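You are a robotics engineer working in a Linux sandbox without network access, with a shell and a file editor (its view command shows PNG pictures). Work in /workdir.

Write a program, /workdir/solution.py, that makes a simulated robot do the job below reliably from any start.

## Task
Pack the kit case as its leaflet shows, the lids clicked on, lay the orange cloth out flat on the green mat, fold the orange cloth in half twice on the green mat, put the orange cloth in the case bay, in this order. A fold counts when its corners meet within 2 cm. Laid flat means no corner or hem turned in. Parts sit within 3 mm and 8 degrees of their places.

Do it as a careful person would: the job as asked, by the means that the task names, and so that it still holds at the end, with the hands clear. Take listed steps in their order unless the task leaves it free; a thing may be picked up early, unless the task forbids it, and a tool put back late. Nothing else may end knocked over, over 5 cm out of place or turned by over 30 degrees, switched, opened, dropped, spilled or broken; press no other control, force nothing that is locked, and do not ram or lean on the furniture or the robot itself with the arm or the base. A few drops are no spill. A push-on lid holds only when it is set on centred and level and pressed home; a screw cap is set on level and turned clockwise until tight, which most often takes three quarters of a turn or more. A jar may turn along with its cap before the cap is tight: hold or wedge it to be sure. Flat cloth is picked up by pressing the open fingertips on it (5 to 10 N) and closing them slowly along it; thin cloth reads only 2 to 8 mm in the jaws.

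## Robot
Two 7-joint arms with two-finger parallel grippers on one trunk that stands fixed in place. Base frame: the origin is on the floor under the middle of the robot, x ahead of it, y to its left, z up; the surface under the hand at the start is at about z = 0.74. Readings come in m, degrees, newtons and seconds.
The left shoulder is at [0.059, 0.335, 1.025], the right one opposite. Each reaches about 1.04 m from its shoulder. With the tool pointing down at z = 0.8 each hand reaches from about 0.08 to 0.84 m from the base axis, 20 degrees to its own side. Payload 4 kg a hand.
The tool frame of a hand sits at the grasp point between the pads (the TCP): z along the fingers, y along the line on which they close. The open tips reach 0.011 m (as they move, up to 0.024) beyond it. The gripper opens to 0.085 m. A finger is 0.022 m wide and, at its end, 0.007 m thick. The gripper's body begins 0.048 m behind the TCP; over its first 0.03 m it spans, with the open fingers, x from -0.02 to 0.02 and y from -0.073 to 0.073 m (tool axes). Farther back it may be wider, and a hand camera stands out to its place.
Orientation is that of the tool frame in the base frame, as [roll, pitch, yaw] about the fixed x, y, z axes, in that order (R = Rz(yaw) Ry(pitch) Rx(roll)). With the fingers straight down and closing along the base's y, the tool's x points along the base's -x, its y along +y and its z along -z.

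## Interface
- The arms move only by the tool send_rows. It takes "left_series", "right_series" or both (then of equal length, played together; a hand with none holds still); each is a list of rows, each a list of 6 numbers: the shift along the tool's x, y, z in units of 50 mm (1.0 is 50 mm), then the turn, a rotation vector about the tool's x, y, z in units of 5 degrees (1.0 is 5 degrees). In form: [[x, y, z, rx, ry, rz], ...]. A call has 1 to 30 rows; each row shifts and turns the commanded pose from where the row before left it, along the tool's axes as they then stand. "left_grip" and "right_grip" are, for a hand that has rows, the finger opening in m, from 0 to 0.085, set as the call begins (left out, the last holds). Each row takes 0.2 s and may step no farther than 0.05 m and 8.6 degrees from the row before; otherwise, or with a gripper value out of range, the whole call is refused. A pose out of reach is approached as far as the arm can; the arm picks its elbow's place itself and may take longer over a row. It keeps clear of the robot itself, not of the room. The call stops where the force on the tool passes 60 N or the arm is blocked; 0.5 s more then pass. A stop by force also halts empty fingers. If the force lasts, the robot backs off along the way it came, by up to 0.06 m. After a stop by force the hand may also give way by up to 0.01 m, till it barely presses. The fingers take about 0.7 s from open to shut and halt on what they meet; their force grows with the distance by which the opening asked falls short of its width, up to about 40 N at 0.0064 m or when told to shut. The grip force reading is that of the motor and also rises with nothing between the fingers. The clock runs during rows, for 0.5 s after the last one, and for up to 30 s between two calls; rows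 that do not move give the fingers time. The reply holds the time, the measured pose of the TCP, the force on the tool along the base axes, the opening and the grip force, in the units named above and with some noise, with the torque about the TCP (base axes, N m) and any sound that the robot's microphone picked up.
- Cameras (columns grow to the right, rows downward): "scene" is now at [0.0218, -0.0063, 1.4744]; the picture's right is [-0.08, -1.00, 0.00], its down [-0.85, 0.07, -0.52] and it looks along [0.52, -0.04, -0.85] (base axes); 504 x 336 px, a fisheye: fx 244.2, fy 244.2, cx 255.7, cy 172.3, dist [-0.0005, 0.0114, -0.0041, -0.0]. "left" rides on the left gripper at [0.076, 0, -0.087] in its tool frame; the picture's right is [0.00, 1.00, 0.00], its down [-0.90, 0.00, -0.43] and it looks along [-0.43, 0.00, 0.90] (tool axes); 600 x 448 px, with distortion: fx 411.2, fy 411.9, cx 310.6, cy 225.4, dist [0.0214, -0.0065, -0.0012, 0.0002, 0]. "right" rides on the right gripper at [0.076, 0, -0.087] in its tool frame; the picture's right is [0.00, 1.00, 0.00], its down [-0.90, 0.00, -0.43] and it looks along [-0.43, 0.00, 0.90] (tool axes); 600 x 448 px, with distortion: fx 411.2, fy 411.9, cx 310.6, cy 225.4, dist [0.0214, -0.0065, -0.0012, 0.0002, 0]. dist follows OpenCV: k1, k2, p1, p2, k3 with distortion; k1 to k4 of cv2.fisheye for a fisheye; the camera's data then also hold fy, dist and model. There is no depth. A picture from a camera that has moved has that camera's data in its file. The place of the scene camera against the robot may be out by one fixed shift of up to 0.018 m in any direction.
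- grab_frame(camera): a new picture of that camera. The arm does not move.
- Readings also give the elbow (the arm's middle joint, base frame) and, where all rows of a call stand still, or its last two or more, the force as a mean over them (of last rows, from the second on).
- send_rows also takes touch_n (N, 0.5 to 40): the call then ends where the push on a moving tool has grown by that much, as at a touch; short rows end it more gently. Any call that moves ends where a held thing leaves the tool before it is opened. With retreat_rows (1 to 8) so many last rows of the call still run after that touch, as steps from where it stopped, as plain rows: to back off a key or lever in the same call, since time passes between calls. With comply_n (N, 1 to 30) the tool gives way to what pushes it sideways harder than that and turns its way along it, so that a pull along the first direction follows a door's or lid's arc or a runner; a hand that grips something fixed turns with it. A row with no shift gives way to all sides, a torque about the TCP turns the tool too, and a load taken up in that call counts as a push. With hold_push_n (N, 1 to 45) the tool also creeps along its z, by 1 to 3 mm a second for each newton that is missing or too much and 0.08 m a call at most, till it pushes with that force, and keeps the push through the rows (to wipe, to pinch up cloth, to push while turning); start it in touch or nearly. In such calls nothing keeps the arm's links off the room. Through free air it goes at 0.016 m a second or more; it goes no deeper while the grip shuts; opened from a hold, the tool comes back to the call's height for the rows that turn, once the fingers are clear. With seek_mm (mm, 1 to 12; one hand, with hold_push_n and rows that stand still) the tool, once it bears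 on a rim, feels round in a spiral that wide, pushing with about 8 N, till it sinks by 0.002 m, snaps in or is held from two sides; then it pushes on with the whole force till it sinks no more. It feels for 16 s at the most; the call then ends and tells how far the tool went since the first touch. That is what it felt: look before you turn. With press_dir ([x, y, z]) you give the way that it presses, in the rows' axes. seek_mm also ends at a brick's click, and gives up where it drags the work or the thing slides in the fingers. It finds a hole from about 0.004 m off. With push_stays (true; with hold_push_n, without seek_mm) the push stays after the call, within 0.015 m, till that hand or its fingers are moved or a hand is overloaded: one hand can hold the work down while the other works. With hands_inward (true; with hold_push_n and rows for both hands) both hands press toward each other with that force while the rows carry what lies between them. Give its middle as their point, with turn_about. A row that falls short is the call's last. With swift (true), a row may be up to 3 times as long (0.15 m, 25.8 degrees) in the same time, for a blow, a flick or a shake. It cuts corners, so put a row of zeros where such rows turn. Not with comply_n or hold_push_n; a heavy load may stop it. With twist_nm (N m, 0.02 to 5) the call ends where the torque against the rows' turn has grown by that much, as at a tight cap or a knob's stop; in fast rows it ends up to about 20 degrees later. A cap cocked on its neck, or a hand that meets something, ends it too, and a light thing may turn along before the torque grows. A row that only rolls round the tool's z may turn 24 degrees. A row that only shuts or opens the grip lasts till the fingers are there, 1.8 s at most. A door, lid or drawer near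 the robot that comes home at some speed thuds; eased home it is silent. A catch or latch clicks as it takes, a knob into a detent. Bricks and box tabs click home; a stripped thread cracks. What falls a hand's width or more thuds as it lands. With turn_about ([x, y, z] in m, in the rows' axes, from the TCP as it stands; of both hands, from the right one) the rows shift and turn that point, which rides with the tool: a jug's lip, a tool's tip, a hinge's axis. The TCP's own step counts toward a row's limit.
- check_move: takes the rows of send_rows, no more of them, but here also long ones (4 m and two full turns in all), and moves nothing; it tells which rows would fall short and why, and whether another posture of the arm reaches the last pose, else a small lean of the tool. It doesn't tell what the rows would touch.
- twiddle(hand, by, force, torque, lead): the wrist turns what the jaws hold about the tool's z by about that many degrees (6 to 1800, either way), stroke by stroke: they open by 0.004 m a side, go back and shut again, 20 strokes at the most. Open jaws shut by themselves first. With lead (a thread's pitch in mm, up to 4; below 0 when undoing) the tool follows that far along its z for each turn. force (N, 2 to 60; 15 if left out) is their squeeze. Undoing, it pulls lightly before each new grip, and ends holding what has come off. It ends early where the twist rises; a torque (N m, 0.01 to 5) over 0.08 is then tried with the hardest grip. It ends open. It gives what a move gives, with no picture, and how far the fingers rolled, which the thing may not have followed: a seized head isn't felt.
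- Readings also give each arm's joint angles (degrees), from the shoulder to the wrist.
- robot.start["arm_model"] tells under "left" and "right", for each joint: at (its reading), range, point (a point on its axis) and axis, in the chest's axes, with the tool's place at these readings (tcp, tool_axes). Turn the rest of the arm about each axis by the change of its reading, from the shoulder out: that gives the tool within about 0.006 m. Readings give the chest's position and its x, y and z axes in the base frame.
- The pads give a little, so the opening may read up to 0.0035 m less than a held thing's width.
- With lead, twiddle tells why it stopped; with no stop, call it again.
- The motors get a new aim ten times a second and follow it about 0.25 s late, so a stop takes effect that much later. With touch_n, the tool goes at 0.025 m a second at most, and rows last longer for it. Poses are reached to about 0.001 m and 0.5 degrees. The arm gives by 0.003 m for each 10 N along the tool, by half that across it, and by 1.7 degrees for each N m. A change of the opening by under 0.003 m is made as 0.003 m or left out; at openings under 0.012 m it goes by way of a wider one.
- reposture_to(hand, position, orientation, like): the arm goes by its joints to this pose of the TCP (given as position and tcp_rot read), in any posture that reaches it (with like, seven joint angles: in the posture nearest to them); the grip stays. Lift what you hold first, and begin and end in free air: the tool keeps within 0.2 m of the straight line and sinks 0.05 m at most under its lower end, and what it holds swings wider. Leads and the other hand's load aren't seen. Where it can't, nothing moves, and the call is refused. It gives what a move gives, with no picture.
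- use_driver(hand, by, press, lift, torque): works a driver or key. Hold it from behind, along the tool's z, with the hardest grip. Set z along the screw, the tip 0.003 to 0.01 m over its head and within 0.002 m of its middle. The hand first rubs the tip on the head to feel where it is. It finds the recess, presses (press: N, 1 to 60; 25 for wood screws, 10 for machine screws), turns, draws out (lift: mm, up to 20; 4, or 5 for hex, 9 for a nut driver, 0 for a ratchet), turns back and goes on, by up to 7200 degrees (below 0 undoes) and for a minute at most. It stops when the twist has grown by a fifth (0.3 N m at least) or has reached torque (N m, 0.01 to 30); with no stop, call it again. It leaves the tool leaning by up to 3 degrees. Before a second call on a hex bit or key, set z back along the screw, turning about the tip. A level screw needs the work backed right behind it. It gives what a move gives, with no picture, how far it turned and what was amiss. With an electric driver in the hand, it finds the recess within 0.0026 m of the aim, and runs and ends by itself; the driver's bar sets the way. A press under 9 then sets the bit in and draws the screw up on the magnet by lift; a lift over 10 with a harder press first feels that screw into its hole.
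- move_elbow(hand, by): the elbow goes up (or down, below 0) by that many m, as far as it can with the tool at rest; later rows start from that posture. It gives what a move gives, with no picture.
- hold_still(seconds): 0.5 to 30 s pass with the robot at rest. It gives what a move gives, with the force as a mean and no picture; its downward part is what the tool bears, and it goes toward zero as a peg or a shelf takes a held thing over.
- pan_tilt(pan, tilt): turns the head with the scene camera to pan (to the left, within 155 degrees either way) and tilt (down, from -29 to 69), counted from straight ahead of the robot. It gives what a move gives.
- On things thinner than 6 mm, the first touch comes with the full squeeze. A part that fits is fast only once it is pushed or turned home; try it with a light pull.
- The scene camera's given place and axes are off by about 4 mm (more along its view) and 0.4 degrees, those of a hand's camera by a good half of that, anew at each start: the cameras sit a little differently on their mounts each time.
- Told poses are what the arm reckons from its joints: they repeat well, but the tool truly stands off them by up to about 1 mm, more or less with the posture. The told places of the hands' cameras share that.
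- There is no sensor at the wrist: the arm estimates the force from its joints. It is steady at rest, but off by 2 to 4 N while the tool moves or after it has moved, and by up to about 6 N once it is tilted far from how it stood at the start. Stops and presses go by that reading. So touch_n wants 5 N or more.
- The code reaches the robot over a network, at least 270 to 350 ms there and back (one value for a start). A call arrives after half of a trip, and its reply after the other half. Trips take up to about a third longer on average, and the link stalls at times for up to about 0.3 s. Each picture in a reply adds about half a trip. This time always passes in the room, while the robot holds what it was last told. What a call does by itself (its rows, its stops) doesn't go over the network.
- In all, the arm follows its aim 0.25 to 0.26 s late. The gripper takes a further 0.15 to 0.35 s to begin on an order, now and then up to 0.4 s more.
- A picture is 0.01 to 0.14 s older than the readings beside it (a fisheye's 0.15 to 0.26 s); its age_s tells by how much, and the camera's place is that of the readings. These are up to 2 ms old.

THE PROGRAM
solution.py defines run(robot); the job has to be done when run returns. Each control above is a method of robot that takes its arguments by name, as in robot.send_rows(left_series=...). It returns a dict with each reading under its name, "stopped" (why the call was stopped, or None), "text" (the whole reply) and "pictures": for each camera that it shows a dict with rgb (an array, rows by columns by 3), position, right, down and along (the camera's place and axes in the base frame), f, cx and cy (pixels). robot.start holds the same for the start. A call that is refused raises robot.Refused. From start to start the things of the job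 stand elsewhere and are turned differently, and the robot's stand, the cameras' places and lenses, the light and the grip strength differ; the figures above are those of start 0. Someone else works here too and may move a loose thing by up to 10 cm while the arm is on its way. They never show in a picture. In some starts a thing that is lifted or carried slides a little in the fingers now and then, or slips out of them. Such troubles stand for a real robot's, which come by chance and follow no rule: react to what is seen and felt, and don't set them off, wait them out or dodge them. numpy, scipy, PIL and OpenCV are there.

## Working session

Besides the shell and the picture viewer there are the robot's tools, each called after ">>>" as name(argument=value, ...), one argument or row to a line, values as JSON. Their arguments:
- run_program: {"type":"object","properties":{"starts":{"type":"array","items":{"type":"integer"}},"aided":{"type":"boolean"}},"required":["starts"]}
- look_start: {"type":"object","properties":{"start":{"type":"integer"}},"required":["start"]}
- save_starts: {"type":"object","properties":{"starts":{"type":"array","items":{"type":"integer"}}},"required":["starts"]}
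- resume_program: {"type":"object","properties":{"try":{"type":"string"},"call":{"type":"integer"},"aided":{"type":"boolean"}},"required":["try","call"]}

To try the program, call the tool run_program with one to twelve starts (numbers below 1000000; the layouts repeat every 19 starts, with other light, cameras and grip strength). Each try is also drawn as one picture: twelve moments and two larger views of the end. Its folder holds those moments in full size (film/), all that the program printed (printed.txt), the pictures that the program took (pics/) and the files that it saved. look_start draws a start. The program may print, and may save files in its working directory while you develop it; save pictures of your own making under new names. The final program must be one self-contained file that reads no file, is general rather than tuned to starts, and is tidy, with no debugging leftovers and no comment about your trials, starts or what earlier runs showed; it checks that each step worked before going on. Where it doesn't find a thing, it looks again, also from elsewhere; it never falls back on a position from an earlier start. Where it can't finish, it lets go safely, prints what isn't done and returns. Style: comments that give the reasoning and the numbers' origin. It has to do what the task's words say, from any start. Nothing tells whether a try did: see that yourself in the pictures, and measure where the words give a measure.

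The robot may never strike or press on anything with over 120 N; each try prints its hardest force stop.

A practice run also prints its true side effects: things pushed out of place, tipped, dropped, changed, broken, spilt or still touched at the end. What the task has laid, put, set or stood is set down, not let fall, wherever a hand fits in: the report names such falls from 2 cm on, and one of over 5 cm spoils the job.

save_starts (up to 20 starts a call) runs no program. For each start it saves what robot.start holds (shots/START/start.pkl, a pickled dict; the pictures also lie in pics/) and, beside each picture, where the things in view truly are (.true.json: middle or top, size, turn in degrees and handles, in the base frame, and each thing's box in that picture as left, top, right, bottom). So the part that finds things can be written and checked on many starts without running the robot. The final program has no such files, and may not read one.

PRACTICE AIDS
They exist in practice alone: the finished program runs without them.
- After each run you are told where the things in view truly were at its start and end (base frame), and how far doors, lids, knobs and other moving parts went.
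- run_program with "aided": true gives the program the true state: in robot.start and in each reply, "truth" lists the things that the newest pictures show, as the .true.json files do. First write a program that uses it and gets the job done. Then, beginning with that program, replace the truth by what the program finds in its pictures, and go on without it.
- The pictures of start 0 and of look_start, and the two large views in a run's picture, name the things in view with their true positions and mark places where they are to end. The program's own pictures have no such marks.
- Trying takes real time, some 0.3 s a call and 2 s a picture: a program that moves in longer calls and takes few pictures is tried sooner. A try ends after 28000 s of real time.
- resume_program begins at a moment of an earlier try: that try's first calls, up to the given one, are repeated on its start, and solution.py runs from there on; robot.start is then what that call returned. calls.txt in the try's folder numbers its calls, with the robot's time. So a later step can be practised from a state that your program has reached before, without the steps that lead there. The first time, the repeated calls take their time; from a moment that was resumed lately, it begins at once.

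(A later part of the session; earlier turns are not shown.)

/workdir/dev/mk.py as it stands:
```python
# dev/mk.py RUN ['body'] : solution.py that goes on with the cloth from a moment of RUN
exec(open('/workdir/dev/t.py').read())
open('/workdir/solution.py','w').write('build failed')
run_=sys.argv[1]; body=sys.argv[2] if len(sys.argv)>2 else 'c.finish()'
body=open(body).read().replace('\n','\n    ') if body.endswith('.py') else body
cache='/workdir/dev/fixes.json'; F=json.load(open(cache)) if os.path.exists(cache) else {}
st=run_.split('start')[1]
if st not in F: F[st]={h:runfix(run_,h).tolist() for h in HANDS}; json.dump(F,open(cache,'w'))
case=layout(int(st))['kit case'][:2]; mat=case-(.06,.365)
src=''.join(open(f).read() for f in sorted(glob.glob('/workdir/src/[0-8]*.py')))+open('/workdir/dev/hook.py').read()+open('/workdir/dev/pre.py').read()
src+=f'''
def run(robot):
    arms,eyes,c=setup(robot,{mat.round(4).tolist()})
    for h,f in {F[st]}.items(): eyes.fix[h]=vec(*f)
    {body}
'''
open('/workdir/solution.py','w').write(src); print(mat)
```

```bash
cd /workdir && cat src/25_things.py src/30_kit.py
```

```text
# ---------------------------------------------------------------------------------- the kit's things
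# The case, in its own frame: a tray with 6 mm walls and, along its front, a block with the wells.

CASE = vec(0.236, 0.240)
CASE_FLOOR = TABLE + 0.006
BLOCK_TOP = TABLE + 0.022
WALL_TOP = TABLE + 0.030
BLOCK_BACK = -0.060
WELLS = [vec(-0.089, 0.084), vec(-0.089, 0.024), vec(-0.089, -0.036)]
HOLE = vec(-0.089, -0.090)
BAY_MIDDLE = vec(0.026, 0)
LEAFLET_ORDER = ('red', 'yellow', 'blue')   # the pots from left to right

# The parts are turned shapes.  hulls: convex lengths from the top down, as (radius, height).
# rings: edges on the top.  grip: the fingertips' height over the foot.  seat: the foot's height
# once packed.  mouth: the height of the opening that it goes into.
Shape = namedtuple('Shape', 'radius height hulls rings grip seat mouth')
SHAPES = {
    'pot': Shape(0.022, 0.042, [[(0.022, 0), (0.022, 0.042)]], [0.0219, 0.0191],
                 0.021, CASE_FLOOR, BLOCK_TOP),
    'lid': Shape(0.022, 0.016, [[(0.0219, 0.007), (0.0219, 0.015), (0.0213, 0.016)]], [0.0213],
                 0.0065, CASE_FLOOR + 0.036, CASE_FLOOR + 0.042),
    'pusher': Shape(0.012, 0.056, [[(0.009, 0.030), (0.012, 0.040), (0.012, 0.050), (0.009, 0.056)],
                                   [(0.0088, 0), (0.0088, 0.030)]], [0.009],
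                    0.032, CASE_FLOOR, BLOCK_TOP)}


class Case:
    def __init__(self, xy, yaw):
        self.xy, self.yaw = xy, yaw

    def at(self, local):
        return self.xy + turned(local, self.yaw)

    def local(self, xy):
        return turned(xy - self.xy, -self.yaw)

    def distance(self, xy):
        return norm(np.maximum(abs(self.local(xy)) - CASE / 2, 0))

    def covers(self, view):
        """The case's part of a picture, with a margin; its wood is much like the cloth in colour."""
        box = np.concatenate([at_height(strokes(self.at(rectangle(CASE + 0.012)))[:, 0], z)
                              for z in (TABLE, WALL_TOP)])
        hull = cv2.convexHull(view.pixels(box).round().astype(np.int32))
        return cv2.fillConvexPoly(0 * view.clear, hull, 1) > 0

    def edges(self):
        """The block's top, both edges of each well's chamfer and both of the walls' top."""
        x, y = CASE / 2
        loops = [at_height([(-x, -y), (BLOCK_BACK, -y), (BLOCK_BACK, y), (-x, y)], BLOCK_TOP),
                 at_height([(BLOCK_BACK, -y), (x, -y), (x, y), (BLOCK_BACK, y),
                            (BLOCK_BACK, y - 0.006), (x - 0.006, y - 0.006),
                            (x - 0.006, 0.006 - y), (BLOCK_BACK, 0.006 - y)], WALL_TOP)]
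        for middle, radius in [*((well, 0.0226) for well in WELLS), (HOLE, 0.0094)]:
            loops += [at_height(middle + circle(radius + wider), BLOCK_TOP - 0.0015 + wider)
                      for wider in (0, 0.0015)]
        lines = np.concatenate([strokes(loop) for loop in loops])
        return at_height(self.at(lines[..., :2]), lines[..., 2])

    def refitted(self, views, span, step):
        """The case as these views show it, and how clearly.  It turns about its middle well."""
        pivot, lines = self.at(WELLS[1]), self.edges()

        def moved(points, values):
            return at_height(pivot + values[:2] + turned(points[..., :2] - pivot, values[2]), points[..., 2])

        sights = []
        for view in views:
            covered = cv2.dilate(sum(view.colour(name) for name in LEAFLET_ORDER), np.ones((7, 7)))
            sights.append((view, lines[view.sample(covered, view.pixels(lines.mean(1))[None])[0] < 0.5]))
        degrees = np.degrees(1 / 0.15)          # per metre of shift at the case's far end
        values, clearness = fit_edges(sights, moved, [span, span, span * degrees],
                                      [step, step, step * degrees])
        return Case(moved(at_height(self.xy, 0), values)[:2], self.yaw + values[2]), clearness

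    def colour_order(self, view):
        """The colour tags on the front, under the wells; they repeat the leaflet's picture."""
        patch = np.stack(np.meshgrid(np.linspace(-0.012, 0.012, 9), np.linspace(0.006, 0.016, 5)), -1)
        shares = {}
        for index, well in enumerate(WELLS):
            front = np.stack([0 * patch[..., 0] - CASE[0] / 2, well[1] + patch[..., 0]], -1)
            pixels = view.pixels(at_height(self.at(front), TABLE + patch[..., 1]))
            for name in LEAFLET_ORDER:
                shares[index, name] = view.sample(view.colour(name), pixels).mean()
        order = max(itertools.permutations(LEAFLET_ORDER),
                    key=lambda order: sum(shares[entry] for entry in enumerate(order)))
        return order if min(shares[entry] for entry in enumerate(order)) > 0.3 else LEAFLET_ORDER


def part_edges(view, shape, foot, axes=np.eye(3)):
    """The edges that a part shows to a view: the rings on its top and its outline."""
    def ring(radius, height):
        return foot + at_height(circle(radius), height) @ axes.T

    lines = [strokes(ring(radius, shape.height)) for radius in shape.rings]
    nearer = []
    for hull in shape.hulls:
        points = np.concatenate([ring(*entry) for entry in hull])
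        pixels = view.pixels(points).astype(np.float32)
        order = cv2.convexHull(pixels, returnPoints=False)[:, 0]
        outline = strokes(points[order])
        lines.append(outline[[all(cv2.pointPolygonTest(cover, tuple(pixel), False) < 0 for cover in nearer)
                              for pixel in view.pixels(outline.mean(1))]])
        nearer.append(pixels[order])
    return np.concatenate(lines)


def likeness(view, part, xy, z):
    """0 to 1: is the top of the part's colour, set off from what is round it, and open or shut?

    A lid's face is even to within a tenth; inside a pot's rim the light falls off by a fifth
    or more.
    """
    colour, kind = part
    shape = SHAPES[kind]

    def ring(image, radius, depth=0.0):
        points = at_height(xy + circle(radius), z + shape.height - depth)
        return view.sample(image, view.pixels(points[shown])[None])[0]

    shown = view.sees(at_height(xy + circle(shape.radius), z + shape.height))
    if not shown.any():
        return 0.0
    filled = ring(view.colour(colour), shape.radius - 0.003, 0.002).mean()
    spilt = ring(view.colour(colour), shape.radius + 0.004, 0.006).mean()
    score = min(filled / 0.8, 1) * min((1 - spilt) / 0.4, 1)
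    if kind == 'pusher':
        return score if z == TABLE else 1.0     # in the case it is brown on brown
    face = np.array([ring(view.value, radius) for radius in (0.005, 0.011, 0.0172)]) + 0.001
    dark, bright = np.percentile(face, [10, 90])
    under_rim = np.median(face[2] / (ring(view.value, 0.0208) + 0.001))
    shut = (np.clip((dark / bright - 0.82) / 0.08, 0, 1) + np.clip((under_rim - 0.9) / 0.07, 0, 1)) / 2
    return score * (0.4 + 0.6 * (shut if kind == 'lid' else 1 - shut))


def fit_standing(views, kind, xy, z, span):
    """Where near xy a part stands on the level z, and how clear its edges are."""
    for reach in (span, 0.002):
        sights = [(view, part_edges(view, SHAPES[kind], at_height(xy, z))) for view in views]
        shift, clearness = fit_edges(sights, lambda points, shift: points + at_height(shift, 0),
                                     [reach, reach], [0.001, 0.001])
        xy = xy + shift
    return xy, clearness


def fit_part(views, part, xy, z=TABLE, span=0.012):
    """The same from the views that show its top, with a score of about 0.8 if it is that part."""
    shape = SHAPES[part[1]]
    top = at_height(xy + circle(shape.radius, 12), z + shape.height)
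    views = [view for view in views if view.sees(top).mean() > 0.8]
    if not views:
        return xy, 0.0
    xy, clearness = fit_standing(views, part[1], xy, z, span)
    return xy, clearness * np.mean([likeness(view, part, xy, z) for view in views])


def fit_held(view, kind, fingertips, axes):
    """How a part sits in the jaws: its foot's shift in the tool's axes, and its tilt.

    The jaws centre it along y, so it can only slide along x and z and turn about y.
    """
    shape = SHAPES[kind]
    upright = axes @ FINGERS_DOWN
    foot = fingertips - upright[:, 2] * shape.grip
    middle = foot + upright[:, 2] * (shape.grip + shape.height) / 2

    def moved(points, values):
        turn = Rotation.from_rotvec(axes[:, 1] * values[3], degrees=True).as_matrix()
        return middle + (points - middle) @ turn.T + axes @ values[:3]

    values, clearness = fit_edges([(view, part_edges(view, shape, foot, upright))], moved,
                                  [0.009, 0.001, 0.013, 12], [0.0008, 0.001, 0.001, 3])
    return (moved(foot, values) - foot) @ axes, values[3], clearness


def find_part(views, part, plan, allowed):
    """The places where a part may be, best first, each with its score."""
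    colour, kind = part
    shape = SHAPES[kind]
    z = TABLE + shape.height - 0.004
    disc = plan.disc(shape.radius - 0.003).astype(np.float32)
    band = plan.disc(shape.radius + 0.014).astype(np.float32)
    patch, seen = 0, 0
    for view in views:
        mask = plan.of(view, view.colour(colour), z)
        inner, whole = (cv2.filter2D(mask, -1, kernel) for kernel in (disc, band))
        patch = patch + inner / disc.sum() - (whole - inner) / (band.sum() - disc.sum())
        seen = seen + plan.of(view, view.clear, z)
    patch = np.where(allowed(plan.xy), patch / np.maximum(seen, 1), 0)
    found = []
    for _ in range(4):
        xy, value = plan.best(patch)
        if value < 0.2:
            break
        found.append(fit_part(views, part, xy))
        patch[norm(plan.xy - xy) < 0.03] = 0
    return sorted(found, key=lambda entry: -entry[1])


# ---------------------------------------------------------------------------------- packing the kit

PACKER = 'left'                             # the case stands on this hand's side
PUSHER = ('dark', 'pusher')
CARRY_Z = 0.85                              # a held part's foot then clears the packed ones
HOVER_Z = 0.84
FOUND = 0.55                                # a part in view scores about 0.8, anything else under 0.5


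def name_of(part):
    return ' '.join(part)


class Kit:
    """Pots into their wells, lids onto their pots, then the pusher, as the leaflet numbers them."""

    def __init__(self, arms, eyes, case, front_view):
        self.arms, self.eyes, self.case = arms, eyes, case
        self.find_case()
        order = self.case.colour_order(front_view)
        say('NOTE', order)
        self.homes = {(colour, kind): well for kind in ('pot', 'lid') for colour, well in zip(order, WELLS)}
        self.homes[PUSHER] = HOLE
        self.packed = set()
        self.places = {}
        self.cloth = np.zeros((0, 2))

    def loose(self):
        return [part for part in self.homes if part not in self.packed]

    def find_case(self):
        """From straight above where it last was: first by its colour, then by its edges."""
        for shift in ((-0.05, 0), (-0.10, -0.10), (-0.10, 0.10)):
            view = self.eyes.overhead(PACKER, self.case.xy + shift)
            case, clearness = self.case.refitted([view], 0.008, 0.0013)
            if clearness < 0.65:
                plan = Plan(self.case.xy - 0.35, self.case.xy + 0.35, 0.003)
                xy, yaw, _ = find_rectangle([view], 'wood', CASE, BLOCK_TOP, plan, range(-45, 46, 3))
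                case, clearness = Case(xy, yaw).refitted([view], 0.012, 0.0015)
            if clearness >= 0.65:
                self.case = case
                return view
        raise Trouble('the case is not to be seen')

    def survey(self):
        """Find the case and the loose parts; they lie before the case and on the mat."""
        views = [self.find_case()]
        views += [self.eyes.overhead(PACKER, self.case.xy + vec(-0.18, y), WIDE) for y in (0.09, -0.11, -0.31)]
        plan = Plan(self.case.xy - vec(0.45, 0.62), self.case.xy + vec(0.2, 0.32), 0.002)
        self.places = {}
        self.spot(views, plan)
        cloth = sum(plan.of(view, view.colour('cloth'), TABLE + 0.01) for view in views) \
            > 0.7 * sum(plan.of(view, view.clear, TABLE + 0.01) for view in views) + 0.1
        cloth = cv2.morphologyEx(cloth.astype(np.uint8), cv2.MORPH_OPEN, plan.disc(0.014)) > 0
        self.cloth = plan.xy[cloth & (self.case.distance(plan.xy) > 0.01)][::7]

    def spot(self, views, plan):
        """Note where these views show loose parts; gives those that they show."""
        seen = {}
        for part in self.loose():
            found = find_part(views, part, plan, lambda xy: self.case.distance(xy) > 0.005)
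            if found and found[0][1] > FOUND:
                seen[part] = found[0][0]
        self.places.update(seen)
        return seen

    def grasp_yaw(self, part, opening):
        """The yaw that leaves the open fingers and their links most room."""
        xy = self.places[part]

        def room(yaw):
            along = np.array([side * (opening / 2 + out) for side in (1, -1) for out in (0.004, 0.02)])
            fingers = xy + along[:, None] * heading(yaw + 90)
            gaps = [0.03, self.case.distance(fingers).min()]
            gaps += [norm(fingers - place).min() - SHAPES[other[1]].radius
                     for other, place in self.places.items() if other != part]
            if len(self.cloth):
                gaps.append(norm(fingers[:, None] - self.cloth).min() + 0.005)
            return min(gaps) - 1e-5 * abs(yaw - 90)

        return max(range(70, 250, 10), key=room)

    def close_look(self, part, opening):
        """Hover over the part and find it again: it may have been moved meanwhile."""
        for _ in range(3):
            if part not in self.places:
                self.survey()
                continue
            self.arms.rise([PACKER], HOVER_Z)
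            xy = self.places[part]
            view = self.eyes.look_from(PACKER, pose(xy, HOVER_Z, self.grasp_yaw(part, opening)), opening)
            if part not in self.spot([view], Plan(xy - 0.13, xy + 0.13, 0.002)):
                del self.places[part]
            elif norm(self.places[part] - xy) < 0.01:
                return
        raise Trouble(f'the {name_of(part)} is not to be found')

    def take(self, part):
        """Grip the standing part.  Gives its foot in the tool's axes, and the in-hand fit of that."""
        arms, shape = self.arms, SHAPES[part[1]]
        opening = 2 * shape.radius + 0.018
        self.close_look(part, opening)
        grip = pose(self.places[part], TABLE + shape.grip, self.grasp_yaw(part, opening))
        arms.go(PACKER, shifted(grip, z=shape.height - shape.grip + 0.025), speed=0.1)
        if arms.go(PACKER, grip, speed=0.025, settle=1, touch_n=7)['stopped']:
            raise Trouble(f'the fingers met something on their way to the {name_of(part)}')
        # 9 mm under the width gives the full squeeze, so that the part does not swing in the pads.
        arms.hold({PACKER: 2 * shape.radius - 0.009}, 2)
        view = self.eyes.look(PACKER)
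        xy, clearness = fit_standing([view], part[1], arms.pose(PACKER)[:2], TABLE, 0.005)
        if not self.holds(part) or clearness < 0.6:
            raise Trouble(f'the {name_of(part)} is not in the jaws')
        del self.places[part]
        fingertips, axes = arms.pose(PACKER)[:3], arms.frame(PACKER)[1]
        return (at_height(xy, TABLE) - fingertips) @ axes, fit_held(view, part[1], fingertips, axes)

    def holds(self, part):
        return abs(self.arms.width(PACKER) + 0.001 - 2 * SHAPES[part[1]].radius) < 0.004

    def aim(self, part, grasp):
        """Look past the held part at its place.  Gives that place, the part's foot and its tilt."""
        arms, (foot, (first_shift, first_tilt, _)) = self.arms, grasp
        for _ in range(3):
            yaw = 90 + self.case.yaw
            arms.rise([PACKER], CARRY_Z)
            view = self.eyes.look_from(PACKER, pose(self.case.at(self.homes[part]) + 0.03 * heading(yaw), CARRY_Z, yaw))
            if not self.holds(part):
                raise Trouble(f'the {name_of(part)} has slipped out')
            case, clearness = self.case.refitted([view], 0.005, 0.0007)
            if clearness > 0.6:
                break
            self.find_case()
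        else:
            raise Trouble('the case is not where it was seen')
        self.case = case
        place = case.at(self.homes[part])
        if part[1] == 'lid':
            place, score = fit_part([view], (part[0], 'pot'), place, CASE_FLOOR, 0.003)
            if score < 0.4:
                raise Trouble(f'the {part[0]} pot does not stand open in its well')
        shift, tilt, _ = fit_held(view, part[1], arms.pose(PACKER)[:3], arms.frame(PACKER)[1])
        slide, tilt = shift - first_shift, tilt - first_tilt
        say('HELD', part, (foot * 1000).round(1), (slide * 1000).round(1), round(tilt, 1), round(clearness, 2))
        # The fit scatters by half a millimetre and a degree; smaller changes are none.
        if norm(slide) < 0.0012 and abs(tilt) < 2.5:
            return place, foot, 0.0
        return place, foot + slide * (1, 0, 1), tilt if abs(tilt) > 2.5 else 0.0

    def insert(self, part, place, foot, tilt):
        """Twist the part in like a cork.

        The wells leave 0.6 mm all round, less than the arm's error, and their chamfers are too
        rough to guide a straight push.  While the part turns, friction acts round it and no
        longer against its sliding to the middle.
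        """
        arms, shape = self.arms, SHAPES[part[1]]

        def with_foot_at(z, twist):
            yaw = 90 + self.case.yaw + twist
            p = pose(place, z, yaw, tilt * heading(yaw))
            p[:3] -= tool_frame(p)[1] @ foot
            return p

        arms.go(PACKER, with_foot_at(shape.mouth + 0.018, -25), settle=1)
        arms.go(PACKER, with_foot_at(shape.mouth + 0.002, -25), speed=0.05, settle=1)
        twists = [*np.linspace(-25, 25, 8), *np.linspace(25, -25, 9)[1:], -19, -13, -7, 0]
        slow_end = max(shape.mouth - 0.006, shape.seat + 0.002)
        heights = [*np.linspace(shape.mouth + 0.0015, slow_end, 16), *np.linspace(slow_end, shape.seat - 0.002, 5)[1:]]
        heard = arms.play({PACKER: list(map(with_foot_at, heights, twists))}, touch_n=12)['text']

        def depth_left():
            return (arms.pose(PACKER)[:3] + arms.frame(PACKER)[1] @ foot)[2] - shape.seat

        if part[1] == 'lid' and depth_left() < 0.0045:
            heard += arms.play({PACKER: [arms.pose(PACKER)] * 7}, hold_push_n=25)['text']
        say('INSERT', part, round(depth_left() * 1000, 1), 'snap' in heard)
        return depth_left() < shape.mouth - shape.seat - 0.003, 'snap' in heard

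    def let_go(self, part):
        self.arms.hold({PACKER: 2 * SHAPES[part[1]].radius + 0.012}, 2)
        self.arms.rise([PACKER], CARRY_Z)

    def seated(self, part):
        """Does the part stand upright at its place?  Tilted by 8 degrees its top is 5 mm off."""
        yaw, home = 90 + self.case.yaw, self.case.at(self.homes[part])
        view = self.eyes.look_from(PACKER, pose(home + 0.02 * heading(yaw), CARRY_Z + 0.01, yaw), WIDE)
        case, clearness = self.case.refitted([view], 0.005, 0.0007)
        if clearness > 0.6:
            self.case = case
        home = self.case.at(self.homes[part])
        xy, score = fit_part([view], part, home, SHAPES[part[1]].seat, 0.006)
        say('SEATED', part, ((xy - home) * 1000).round(1), round(score, 2), round(clearness, 2))
        return score > 0.4 and norm(xy - home) < (0.005 if part == PUSHER else 0.003)

    def press(self, part):
        """Fingertips on the part's top or rim, with the 30 N that the firmest push fit takes."""
        arms, shape = self.arms, SHAPES[part[1]]
        top = pose(self.case.at(self.homes[part]), shape.seat + shape.height, 90 + self.case.yaw)
        arms.go(PACKER, shifted(top, z=0.025), 0.034 if part[1] == 'pot' else 0.006, settle=2)
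        heard = arms.go(PACKER, shifted(top, z=-0.005), speed=0.025, touch_n=6)['text']
        heard += arms.play({PACKER: [arms.pose(PACKER)] * 8}, hold_push_n=30)['text']
        height = arms.pose(PACKER)[2] - top[2]
        arms.rise([PACKER], CARRY_Z)
        say('PRESS', part, round(height * 1000, 1), 'snap' in heard)
        return 'snap' in heard or height < 0.002

    def put(self, part):
        grasp = self.take(part)
        for _ in range(3):
            entered, clicked = self.insert(part, *self.aim(part, grasp))
            if entered or clicked:
                break
        else:
            raise Trouble(f'the {name_of(part)} does not go in')
        self.let_go(part)
        # The depth is only reckoned from the hand, in which the part may have slid; so look.
        if not ((clicked or part[1] != 'lid') and self.seated(part) or self.press(part) and self.seated(part)):
            raise Trouble(f'the {name_of(part)} does not sit right')
        self.packed.add(part)

    def pack(self):
        self.survey()
        for part in self.loose():
            for _ in range(3):
                try:
                    self.put(part)
                    break
                except Trouble as trouble:
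                    say('TROUBLE', trouble)
                    self.eyes.look(PACKER)
                    self.arms.hold({PACKER: 0.06}, 2)
                    self.arms.rise([PACKER], CARRY_Z)
                    self.places = {}
                    if self.seated(part) and self.press(part):
                        self.packed.add(part)
                        break
            else:
                raise Trouble(f'the {name_of(part)} could not be packed')
        self.find_case()
```

```bash
cd /workdir && cat dev/t.py dev/cl.py dev/t14.py dev/pre.py; python dev/mk.py 033_start44 && python -m py_compile solution.py && tail -5 solution.py
```

```text
import glob,json,pickle,sys,os
_src=''.join(open(f).read() for f in sorted(glob.glob('/workdir/src/*.py')))
exec(compile(_src,'src','exec'))
sys.path.insert(0,'/workdir/dev')
from vw import load
from mont import mont
np.set_printoptions(precision=4,suppress=True,linewidth=200)
CAMAX=np.array([[0,1,0],[-.9023,0,-.4311],[-.4311,0,.9023]]).T
def say(*a): print(*a)
def V(f,fix=np.zeros(6),w=.085):
    c=load(f); v=View(c,fix); v.file=f
    if 'scene' not in f:
        u,_,vt=np.linalg.svd(CAMAX); ca=u@vt
        axes=v.told[1]@ca.T; tcp=v.told[0]-axes@vec(.076,0,-.087); v.hide_fingers(tcp,axes,w); v.tcp=tcp; v.tool=axes
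    return v
def pics(run,cam=''): return sorted(glob.glob(f'/workdir/runs/{run}/pics/*{cam}.png'))
def bgr(v): return v.rgb[...,::-1].copy()

import re
def log(run):
    """pictures of a run with the width, truth so far"""
    out=[];w={'l':.085,'r':.085};T={};pose_={}
    for l in open(f'/workdir/runs/{run}/log.txt'):
        t=l.split()
        if len(t)>12 and t[1] in'lr' and 'w' in t: w[t[1]]=float(t[t.index('w')+1]); pose_[t[1]]=vec(*map(float,t[2:8]))
        elif t and t[0]=='TRUTH':
            m=re.match(r'TRUTH (.*) (\[.*\]) tilt (\S+)',l)
            if m: T[m[1]]=vec(*eval(m[2]),float(m[3]))
        elif len(t)>3 and t[1]=='pic': out.append(dict(n=int(t[0]),cam=t[2],file=f'/workdir/runs/{run}/pics/{t[3].rstrip(".")}',w=w.get(t[2][0],0),T=dict(T),pose=pose_.get(t[2][0])))
    return out
def runfix(run,cam='left'): return calibrate([V(e['file']) for e in log(run) if e['cam']==cam][:4])
PARTS=[(c,k) for k in('pot','lid') for c in LEAFLET_ORDER]+[('dark','pusher')]
TN=lambda p:{'pot':'%s parts pot','lid':'%s pot lid','pusher':'%s pusher'}[p[1]]%p[0]
def layout(s):
    T={}
    for f in glob.glob(f'/workdir/shots/{s%19}/**/*.true.json',recursive=True):
        d=json.load(open(f)); d=d if isinstance(d,list) else d.get('things',d)
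        for t in d: T[t['name']]=vec(*t.get('centre',t.get('top',[0,0,0])),0)
    return T
_n=[0]
# dev/cl.py run [montage cols] : cloth summary of a run, and a montage of its overhead views
import sys,re,glob,cv2,numpy as np
sys.path.insert(0,'/workdir/dev'); from mont import mont
def summary(run,show=True):
    L=open(f'/workdir/runs/{run}/log.txt').read().split('\n'); ims=[]; last=None; t=''; C=''
    for l in L:
        w=l.split()
        if not w: continue
        m=re.search(r' t ([\d.]+) (\d+)',l)
        if m: t=f'{float(m[1]):.0f}/{m[2]}'; n=w[0]
        if len(w)>3 and w[1]=='pic':
            last=f'/workdir/runs/{run}/pics/{w[3].rstrip(".")}.png'
            if '[[' in l: c=np.array(eval(l[l.index('[['):l.index(']]')+2])); C=' '.join('%.0f,%.0f,%.0f'%tuple((p-(0,0,.74))*1000) for p in c)+' '+l[l.index(']]')+3:]
        if w[0] in('SHEET','BAY','SEEN'):
            ims.append(last)
            if show: print(n,t,re.sub(r' +',' ',re.sub(r'np.float64|array|[()]','',l))[:150 if w[0]!='SEEN' else 4],'|',C)
        elif show and w[0] in('CORNER','SEEN','MISS','SPAN','GRIP','TROUBLE','END','REFUSED','NOTE'): print('   ',re.sub(r'np.float64|array| ','',l) if w[0]=='PAIR' else l[:200])
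    return ims,last
if __name__=='__main__':
    ims,last=summary(sys.argv[1]); mont(ims+[last]*(last not in ims),int(sys.argv[2]) if len(sys.argv)>2 else 4,.75,crop=(70,0,530,448))
exec(open('/workdir/dev/ds.py').read())
def top(d,px=220,size=.5):
    v=V(d['file']); P=Plan(d['mat']-size/2,d['mat']+size/2-1e-6,size/px)
    im=np.dstack([P.of(v,v.rgb[...,k]) for k in(2,1,0)]).astype(np.uint8)[::-1,::-1].copy()
    im=np.clip(im*(200/np.percentile(im,97)),0,255).astype(np.uint8)
    for k,q in enumerate(d['C']):
        u=tuple((px-1-P.cell(q[:2])).round().astype(int).tolist()); cv2.circle(im,u,3,(255,255,0),1); cv2.putText(im,f'{k}:{(q[2]-.74)*1e3:.0f}',(u[0]+3,u[1]+10),0,.33,(255,255,255),1)
    cv2.putText(im,f"{d['run'][9:]}.{d['k']}",(2,12),0,.45,(0,255,255),1); return im
if __name__=='__main__':
    D=dataset(); ims=[]; n=int(sys.argv[1])
    for r in sys.argv[2:]:
        L=[top(d) for d in D if d['run']==r][1:n+1]; ims+=L+[np.zeros((220,220,3),np.uint8)]*(n-len(L))
    mont(ims,n,1,size=(220,220))
def setup(robot,mat,fix=None):
    arms=Arms(robot); eyes=Eyes(arms); arms.yaw={h:180.*SIDE[h] for h in HANDS}
    for h in HANDS: arms.yaw[h]=arms.pose(h)[3]
    if fix is not None: eyes.fix['right']=vec(*fix)
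    return arms,eyes,Cloth(arms,eyes,vec(*mat),Case(vec(*mat)+(.06,.365),0))
def corners(eyes,tag='',cam='scene'):
    eyes.look(cam); C=vec(*TRUTH['orange cloth']['own_corners']); say('NOTE',tag,' '.join('%.0f,%.0f,%.0f'%tuple((p-(0,0,.74))*1000) for p in C)); return C
FIX20=[-0.00016589,0.00169048,0.00128623,-0.00177518,0.00647707,0.00168987]
[ 0.535 -0.265]

def run(robot):
    arms,eyes,c=setup(robot,[0.535, -0.265])
    for h,f in {'left': [-0.0007926350443280101, 0.00024801508148730104, -0.0031068611070998926, -0.002489499785879961, -0.002724748930964958, -0.00312981092076264], 'right': [0.0014253513001352396, -0.0004619781020948823, 0.0028324737931938863, -0.0058645784945982075, 0.0010949059498658663, 0.004395195983096857]}.items(): eyes.fix[h]=vec(*f)
    c.finish()
```

>>> resume_program(
  try="033_start44",
  call=155,
  aided=true,
)

```text
start 44: the program crashed; ended at 731 s after 177 calls; force stops 0; side effects: hk cloth on the floor; picture: runs/040_start44/film.png
truly, at the start (base frame, m): red parts pot middle [0.398, 0.006, 0.761], turned -145.0 degrees; yellow parts pot middle [0.391, 0.237, 0.761], turned 176.0 degrees; blue parts pot middle [0.344, 0.091, 0.761], turned 164.0 degrees; dark pusher middle [0.392, 0.162, 0.768], turned -1.0 degrees; red pot lid middle [0.389, -0.186, 0.748], turned -10.0 degrees; yellow pot lid middle [0.321, 0.017, 0.748], turned 40.0 degrees; blue pot lid middle [0.491, -0.167, 0.748], turned -27.0 degrees; orange cloth middle [0.637, -0.227, 0.763], its own corners [[0.562, -0.205, 0.741], [0.634, -0.327, 0.742], [0.649, -0.297, 0.746], [0.637, -0.131, 0.741]], 23% lying open; green mat top [0.535, -0.265, 0.74], turned -90.0 degrees; case bay top [0.621, 0.1, 0.746], turned -90.0 degrees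; kit case middle [0.595, 0.1, 0.755], turned -90.0 degrees; clear case lid middle [0.65, -0.622, 0.751], turned -90.0 degrees; black lock pack middle [0.495, 0.37, 0.748], turned -86.0 degrees; short divider middle [0.767, -0.622, 0.757], turned -90.0 degrees; red lock pack middle [0.605, 0.37, 0.748], turned -93.0 degrees
truly, at the end (base frame, m): red parts pot middle [0.508, 0.184, 0.767], turned 174.0 degrees; yellow parts pot middle [0.507, 0.124, 0.767], turned 177.0 degrees; blue parts pot middle [0.507, 0.064, 0.767], turned 163.0 degrees; dark pusher middle [0.507, 0.008, 0.774], turned 0.0 degrees; red pot lid middle [0.508, 0.184, 0.79], turned -10.0 degrees; yellow pot lid middle [0.507, 0.124, 0.79], turned 39.0 degrees; blue pot lid middle [0.507, 0.064, 0.79], turned -27.0 degrees; orange cloth middle [0.292, -0.242, 0.01], its own corners [[0.387, -0.331, 0.001], [0.359, -0.416, 0.008], [0.152, -0.177, 0.001], [0.288, -0.047, 0.001]], 48% lying open; green mat top [0.535, -0.265, 0.74], turned -90.0 degrees; case bay top [0.622, 0.1, 0.746], turned -90.0 degrees; black lock pack middle [0.495, 0.37, 0.748], turned -86.0 degrees; brown mailer right front ear middle [0.468, 0.55, 0.741], turned to -0.0 degrees (shut 90.0, open 0.0); brown mailer right inner wall middle [0.555, 0.471, 0.741], turned to 0.0 degrees (shut 90.0, open 0.0); red lock pack middle [0.605, 0.37, 0.748], turned -93.0 degrees; brown mailer right outer wall middle [0.555, 0.54, 0.741], turned to -0.0 degrees (shut 90.0, open 0.0); brown mailer front wall middle [0.467, 0.66, 0.741], turned to 0.0 degrees (shut 90.0, open 0.0)
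truly, parts that move: brown mailer right front ear turns from 90 (shut) to 0 (open) degrees: -0 at the start, -0 to -0 on the way, -0 at the end; brown mailer right inner wall turns from 90 (shut) to 0 (open) degrees: 0 at the start, 0 to 0 on the way, 0 at the end; brown mailer right outer wall turns from 90 (shut) to 0 (open) degrees: -0 at the start, -0 to -0 on the way, -0 at the end; brown mailer front wall turns from 90 (shut) to 0 (open) degrees: 0 at the start, 0 to 0 on the way, 0 at the end
Traceback (most recent call last):
  File "solution.py", line 1569, in run
    c.finish()
    ~~~~~~~~^^
  File "solution.py", line 1488, in finish
    outline = self.look()
  File "solution.py", line 1146, in look
    return outline or self.outline(views, self.plan)
                      ~~~~~~~~~~~~^^^^^^^^^^^^^^^^^^
  File "solution.py", line 1129, in outline
    return Outline(views, [view.colour('cloth') * ~self.case.covers(view) for view in views], plan)
  File "solution.py", line 1022, in __init__
    raise Trouble('the cloth is not in view')
<run_path>.Trouble: the cloth is not in view
```

```bash
cd /workdir && python dev/cl.py 040_start44 4; grep -n PAIR runs/040_start44/log.txt | cut -c1-200
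```

```text
1 320/5 SHEET 0.224 [ 0.6325 -0.2323] 45.3 [0.1477 0.1309] 0.0381 None | 562,-205,1 634,-327,2 649,-297,6 637,-131,1 0.23 0.816
    CORNER right [ 0.6341 -0.3268] 116 0.9
    GRIP [0.0024]
    CORNER left [ 0.5618 -0.2059] -73 0.88
    GRIP [0.0035]
    SPAN 0.178 [0.0035, 0.0024] [160, -250]
28 384/233 SHEET 0.664 [ 0.5617 -0.2226] -19.8 [0.3087 0.1889] 0.021 None | 673,-153,22 668,-355,12 382,-257,1 431,-146,3 0.65 0.778
    CORNER right [ 0.3822 -0.2567] 24 0.9
    GRIP [0.0019]
    CORNER left [ 0.4275 -0.095 ] -64 0.96
    GRIP [0.0024]
    SPAN 0.159 [0.0024, 0.0019] [270, -270]
53 447/430 SHEET 0.801 [ 0.5246 -0.2519] -4.7 [0.3507 0.2039] 0.0125 -95, 0.351, 0.62 | 354,-181,1 351,-332,9 690,-354,14 642,-200,1 0.78 0.763
65 473/487 SHEET 0.805 [ 0.517 -0.264] 89.0 [0.3497 0.2062] 0.0154 180, 0.351, 0.29 | 458,-438,1 608,-430,8 613,-96,14 456,-152,1 0.8 0.755
75 498/535 SHEET 0.812 [ 0.5154 -0.2638] -9.0 [0.3539 0.2053] 0.0164 -99, 0.351, 0.47 | 350,-184,1 335,-329,8 671,-384,14 635,-216,1 0.8 0.754
87 524/587 SHEET 0.81 [ 0.5156 -0.2651] 87.6 [0.3506 0.2068] 0.0155 178, 0.351, 0.33 | 453,-437,1 603,-433,8 617,-100,14 454,-155,1 0.8 0.754
97 550/638 SHEET 0.818 [ 0.5162 -0.264 ] -10.5 [0.3543 0.2066] 0.017 -100, 0.351, 0.45 | 353,-180,1 333,-325,8 667,-390,14 635,-218,1 0.8 0.754
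109 577/701 SHEET 0.811 [ 0.5163 -0.264 ] 87.9 [0.3503 0.2073] 0.0173 179, 0.351, 0.33 | 454,-437,1 603,-434,8 616,-98,14 453,-155,1 0.8 0.754
119 603/747 SHEET 0.818 [ 0.5153 -0.2633] -10.1 [0.3547 0.2064] 0.0172 -100, 0.351, 0.46 | 351,-180,1 333,-325,9 667,-388,14 634,-215,1 0.81 0.754
131 629/810 SHEET 0.81 [ 0.5166 -0.265 ] 87.9 [0.3499 0.2075] 0.0193 -2, 0.351, 0.03 | 454,-437,1 603,-433,8 617,-98,14 452,-156,1 0.8 0.754
    GRIP [0.0024, 0.0041]
164 707/1000 SHEET 0.022 [ 0.8207 -0.079 ] 84.4 [0.1069 0.0212] 0.0106 None | 387,-331,-739 359,-416,-732 152,-177,-739 288,-47,-739 0.48 0.036
    TROUBLE the right hand did not get its corner
12:PAIR [(array([ 0.564, -0.206]), -73, np.float64(0.88)), (array([ 0.635, -0.326]), 114, np.float64(0.88))] 0.61
56:PAIR [(array([ 0.452, -0.085]), -66, np.float64(0.97)), (array([ 0.382, -0.256]), 23, np.float64(0.97))] 0.78
288:PAIR [(array([ 0.811, -0.064]), 56, np.float64(0.34)), (array([ 0.799, -0.134]), 46, np.float64(0.7))] 0.0
```

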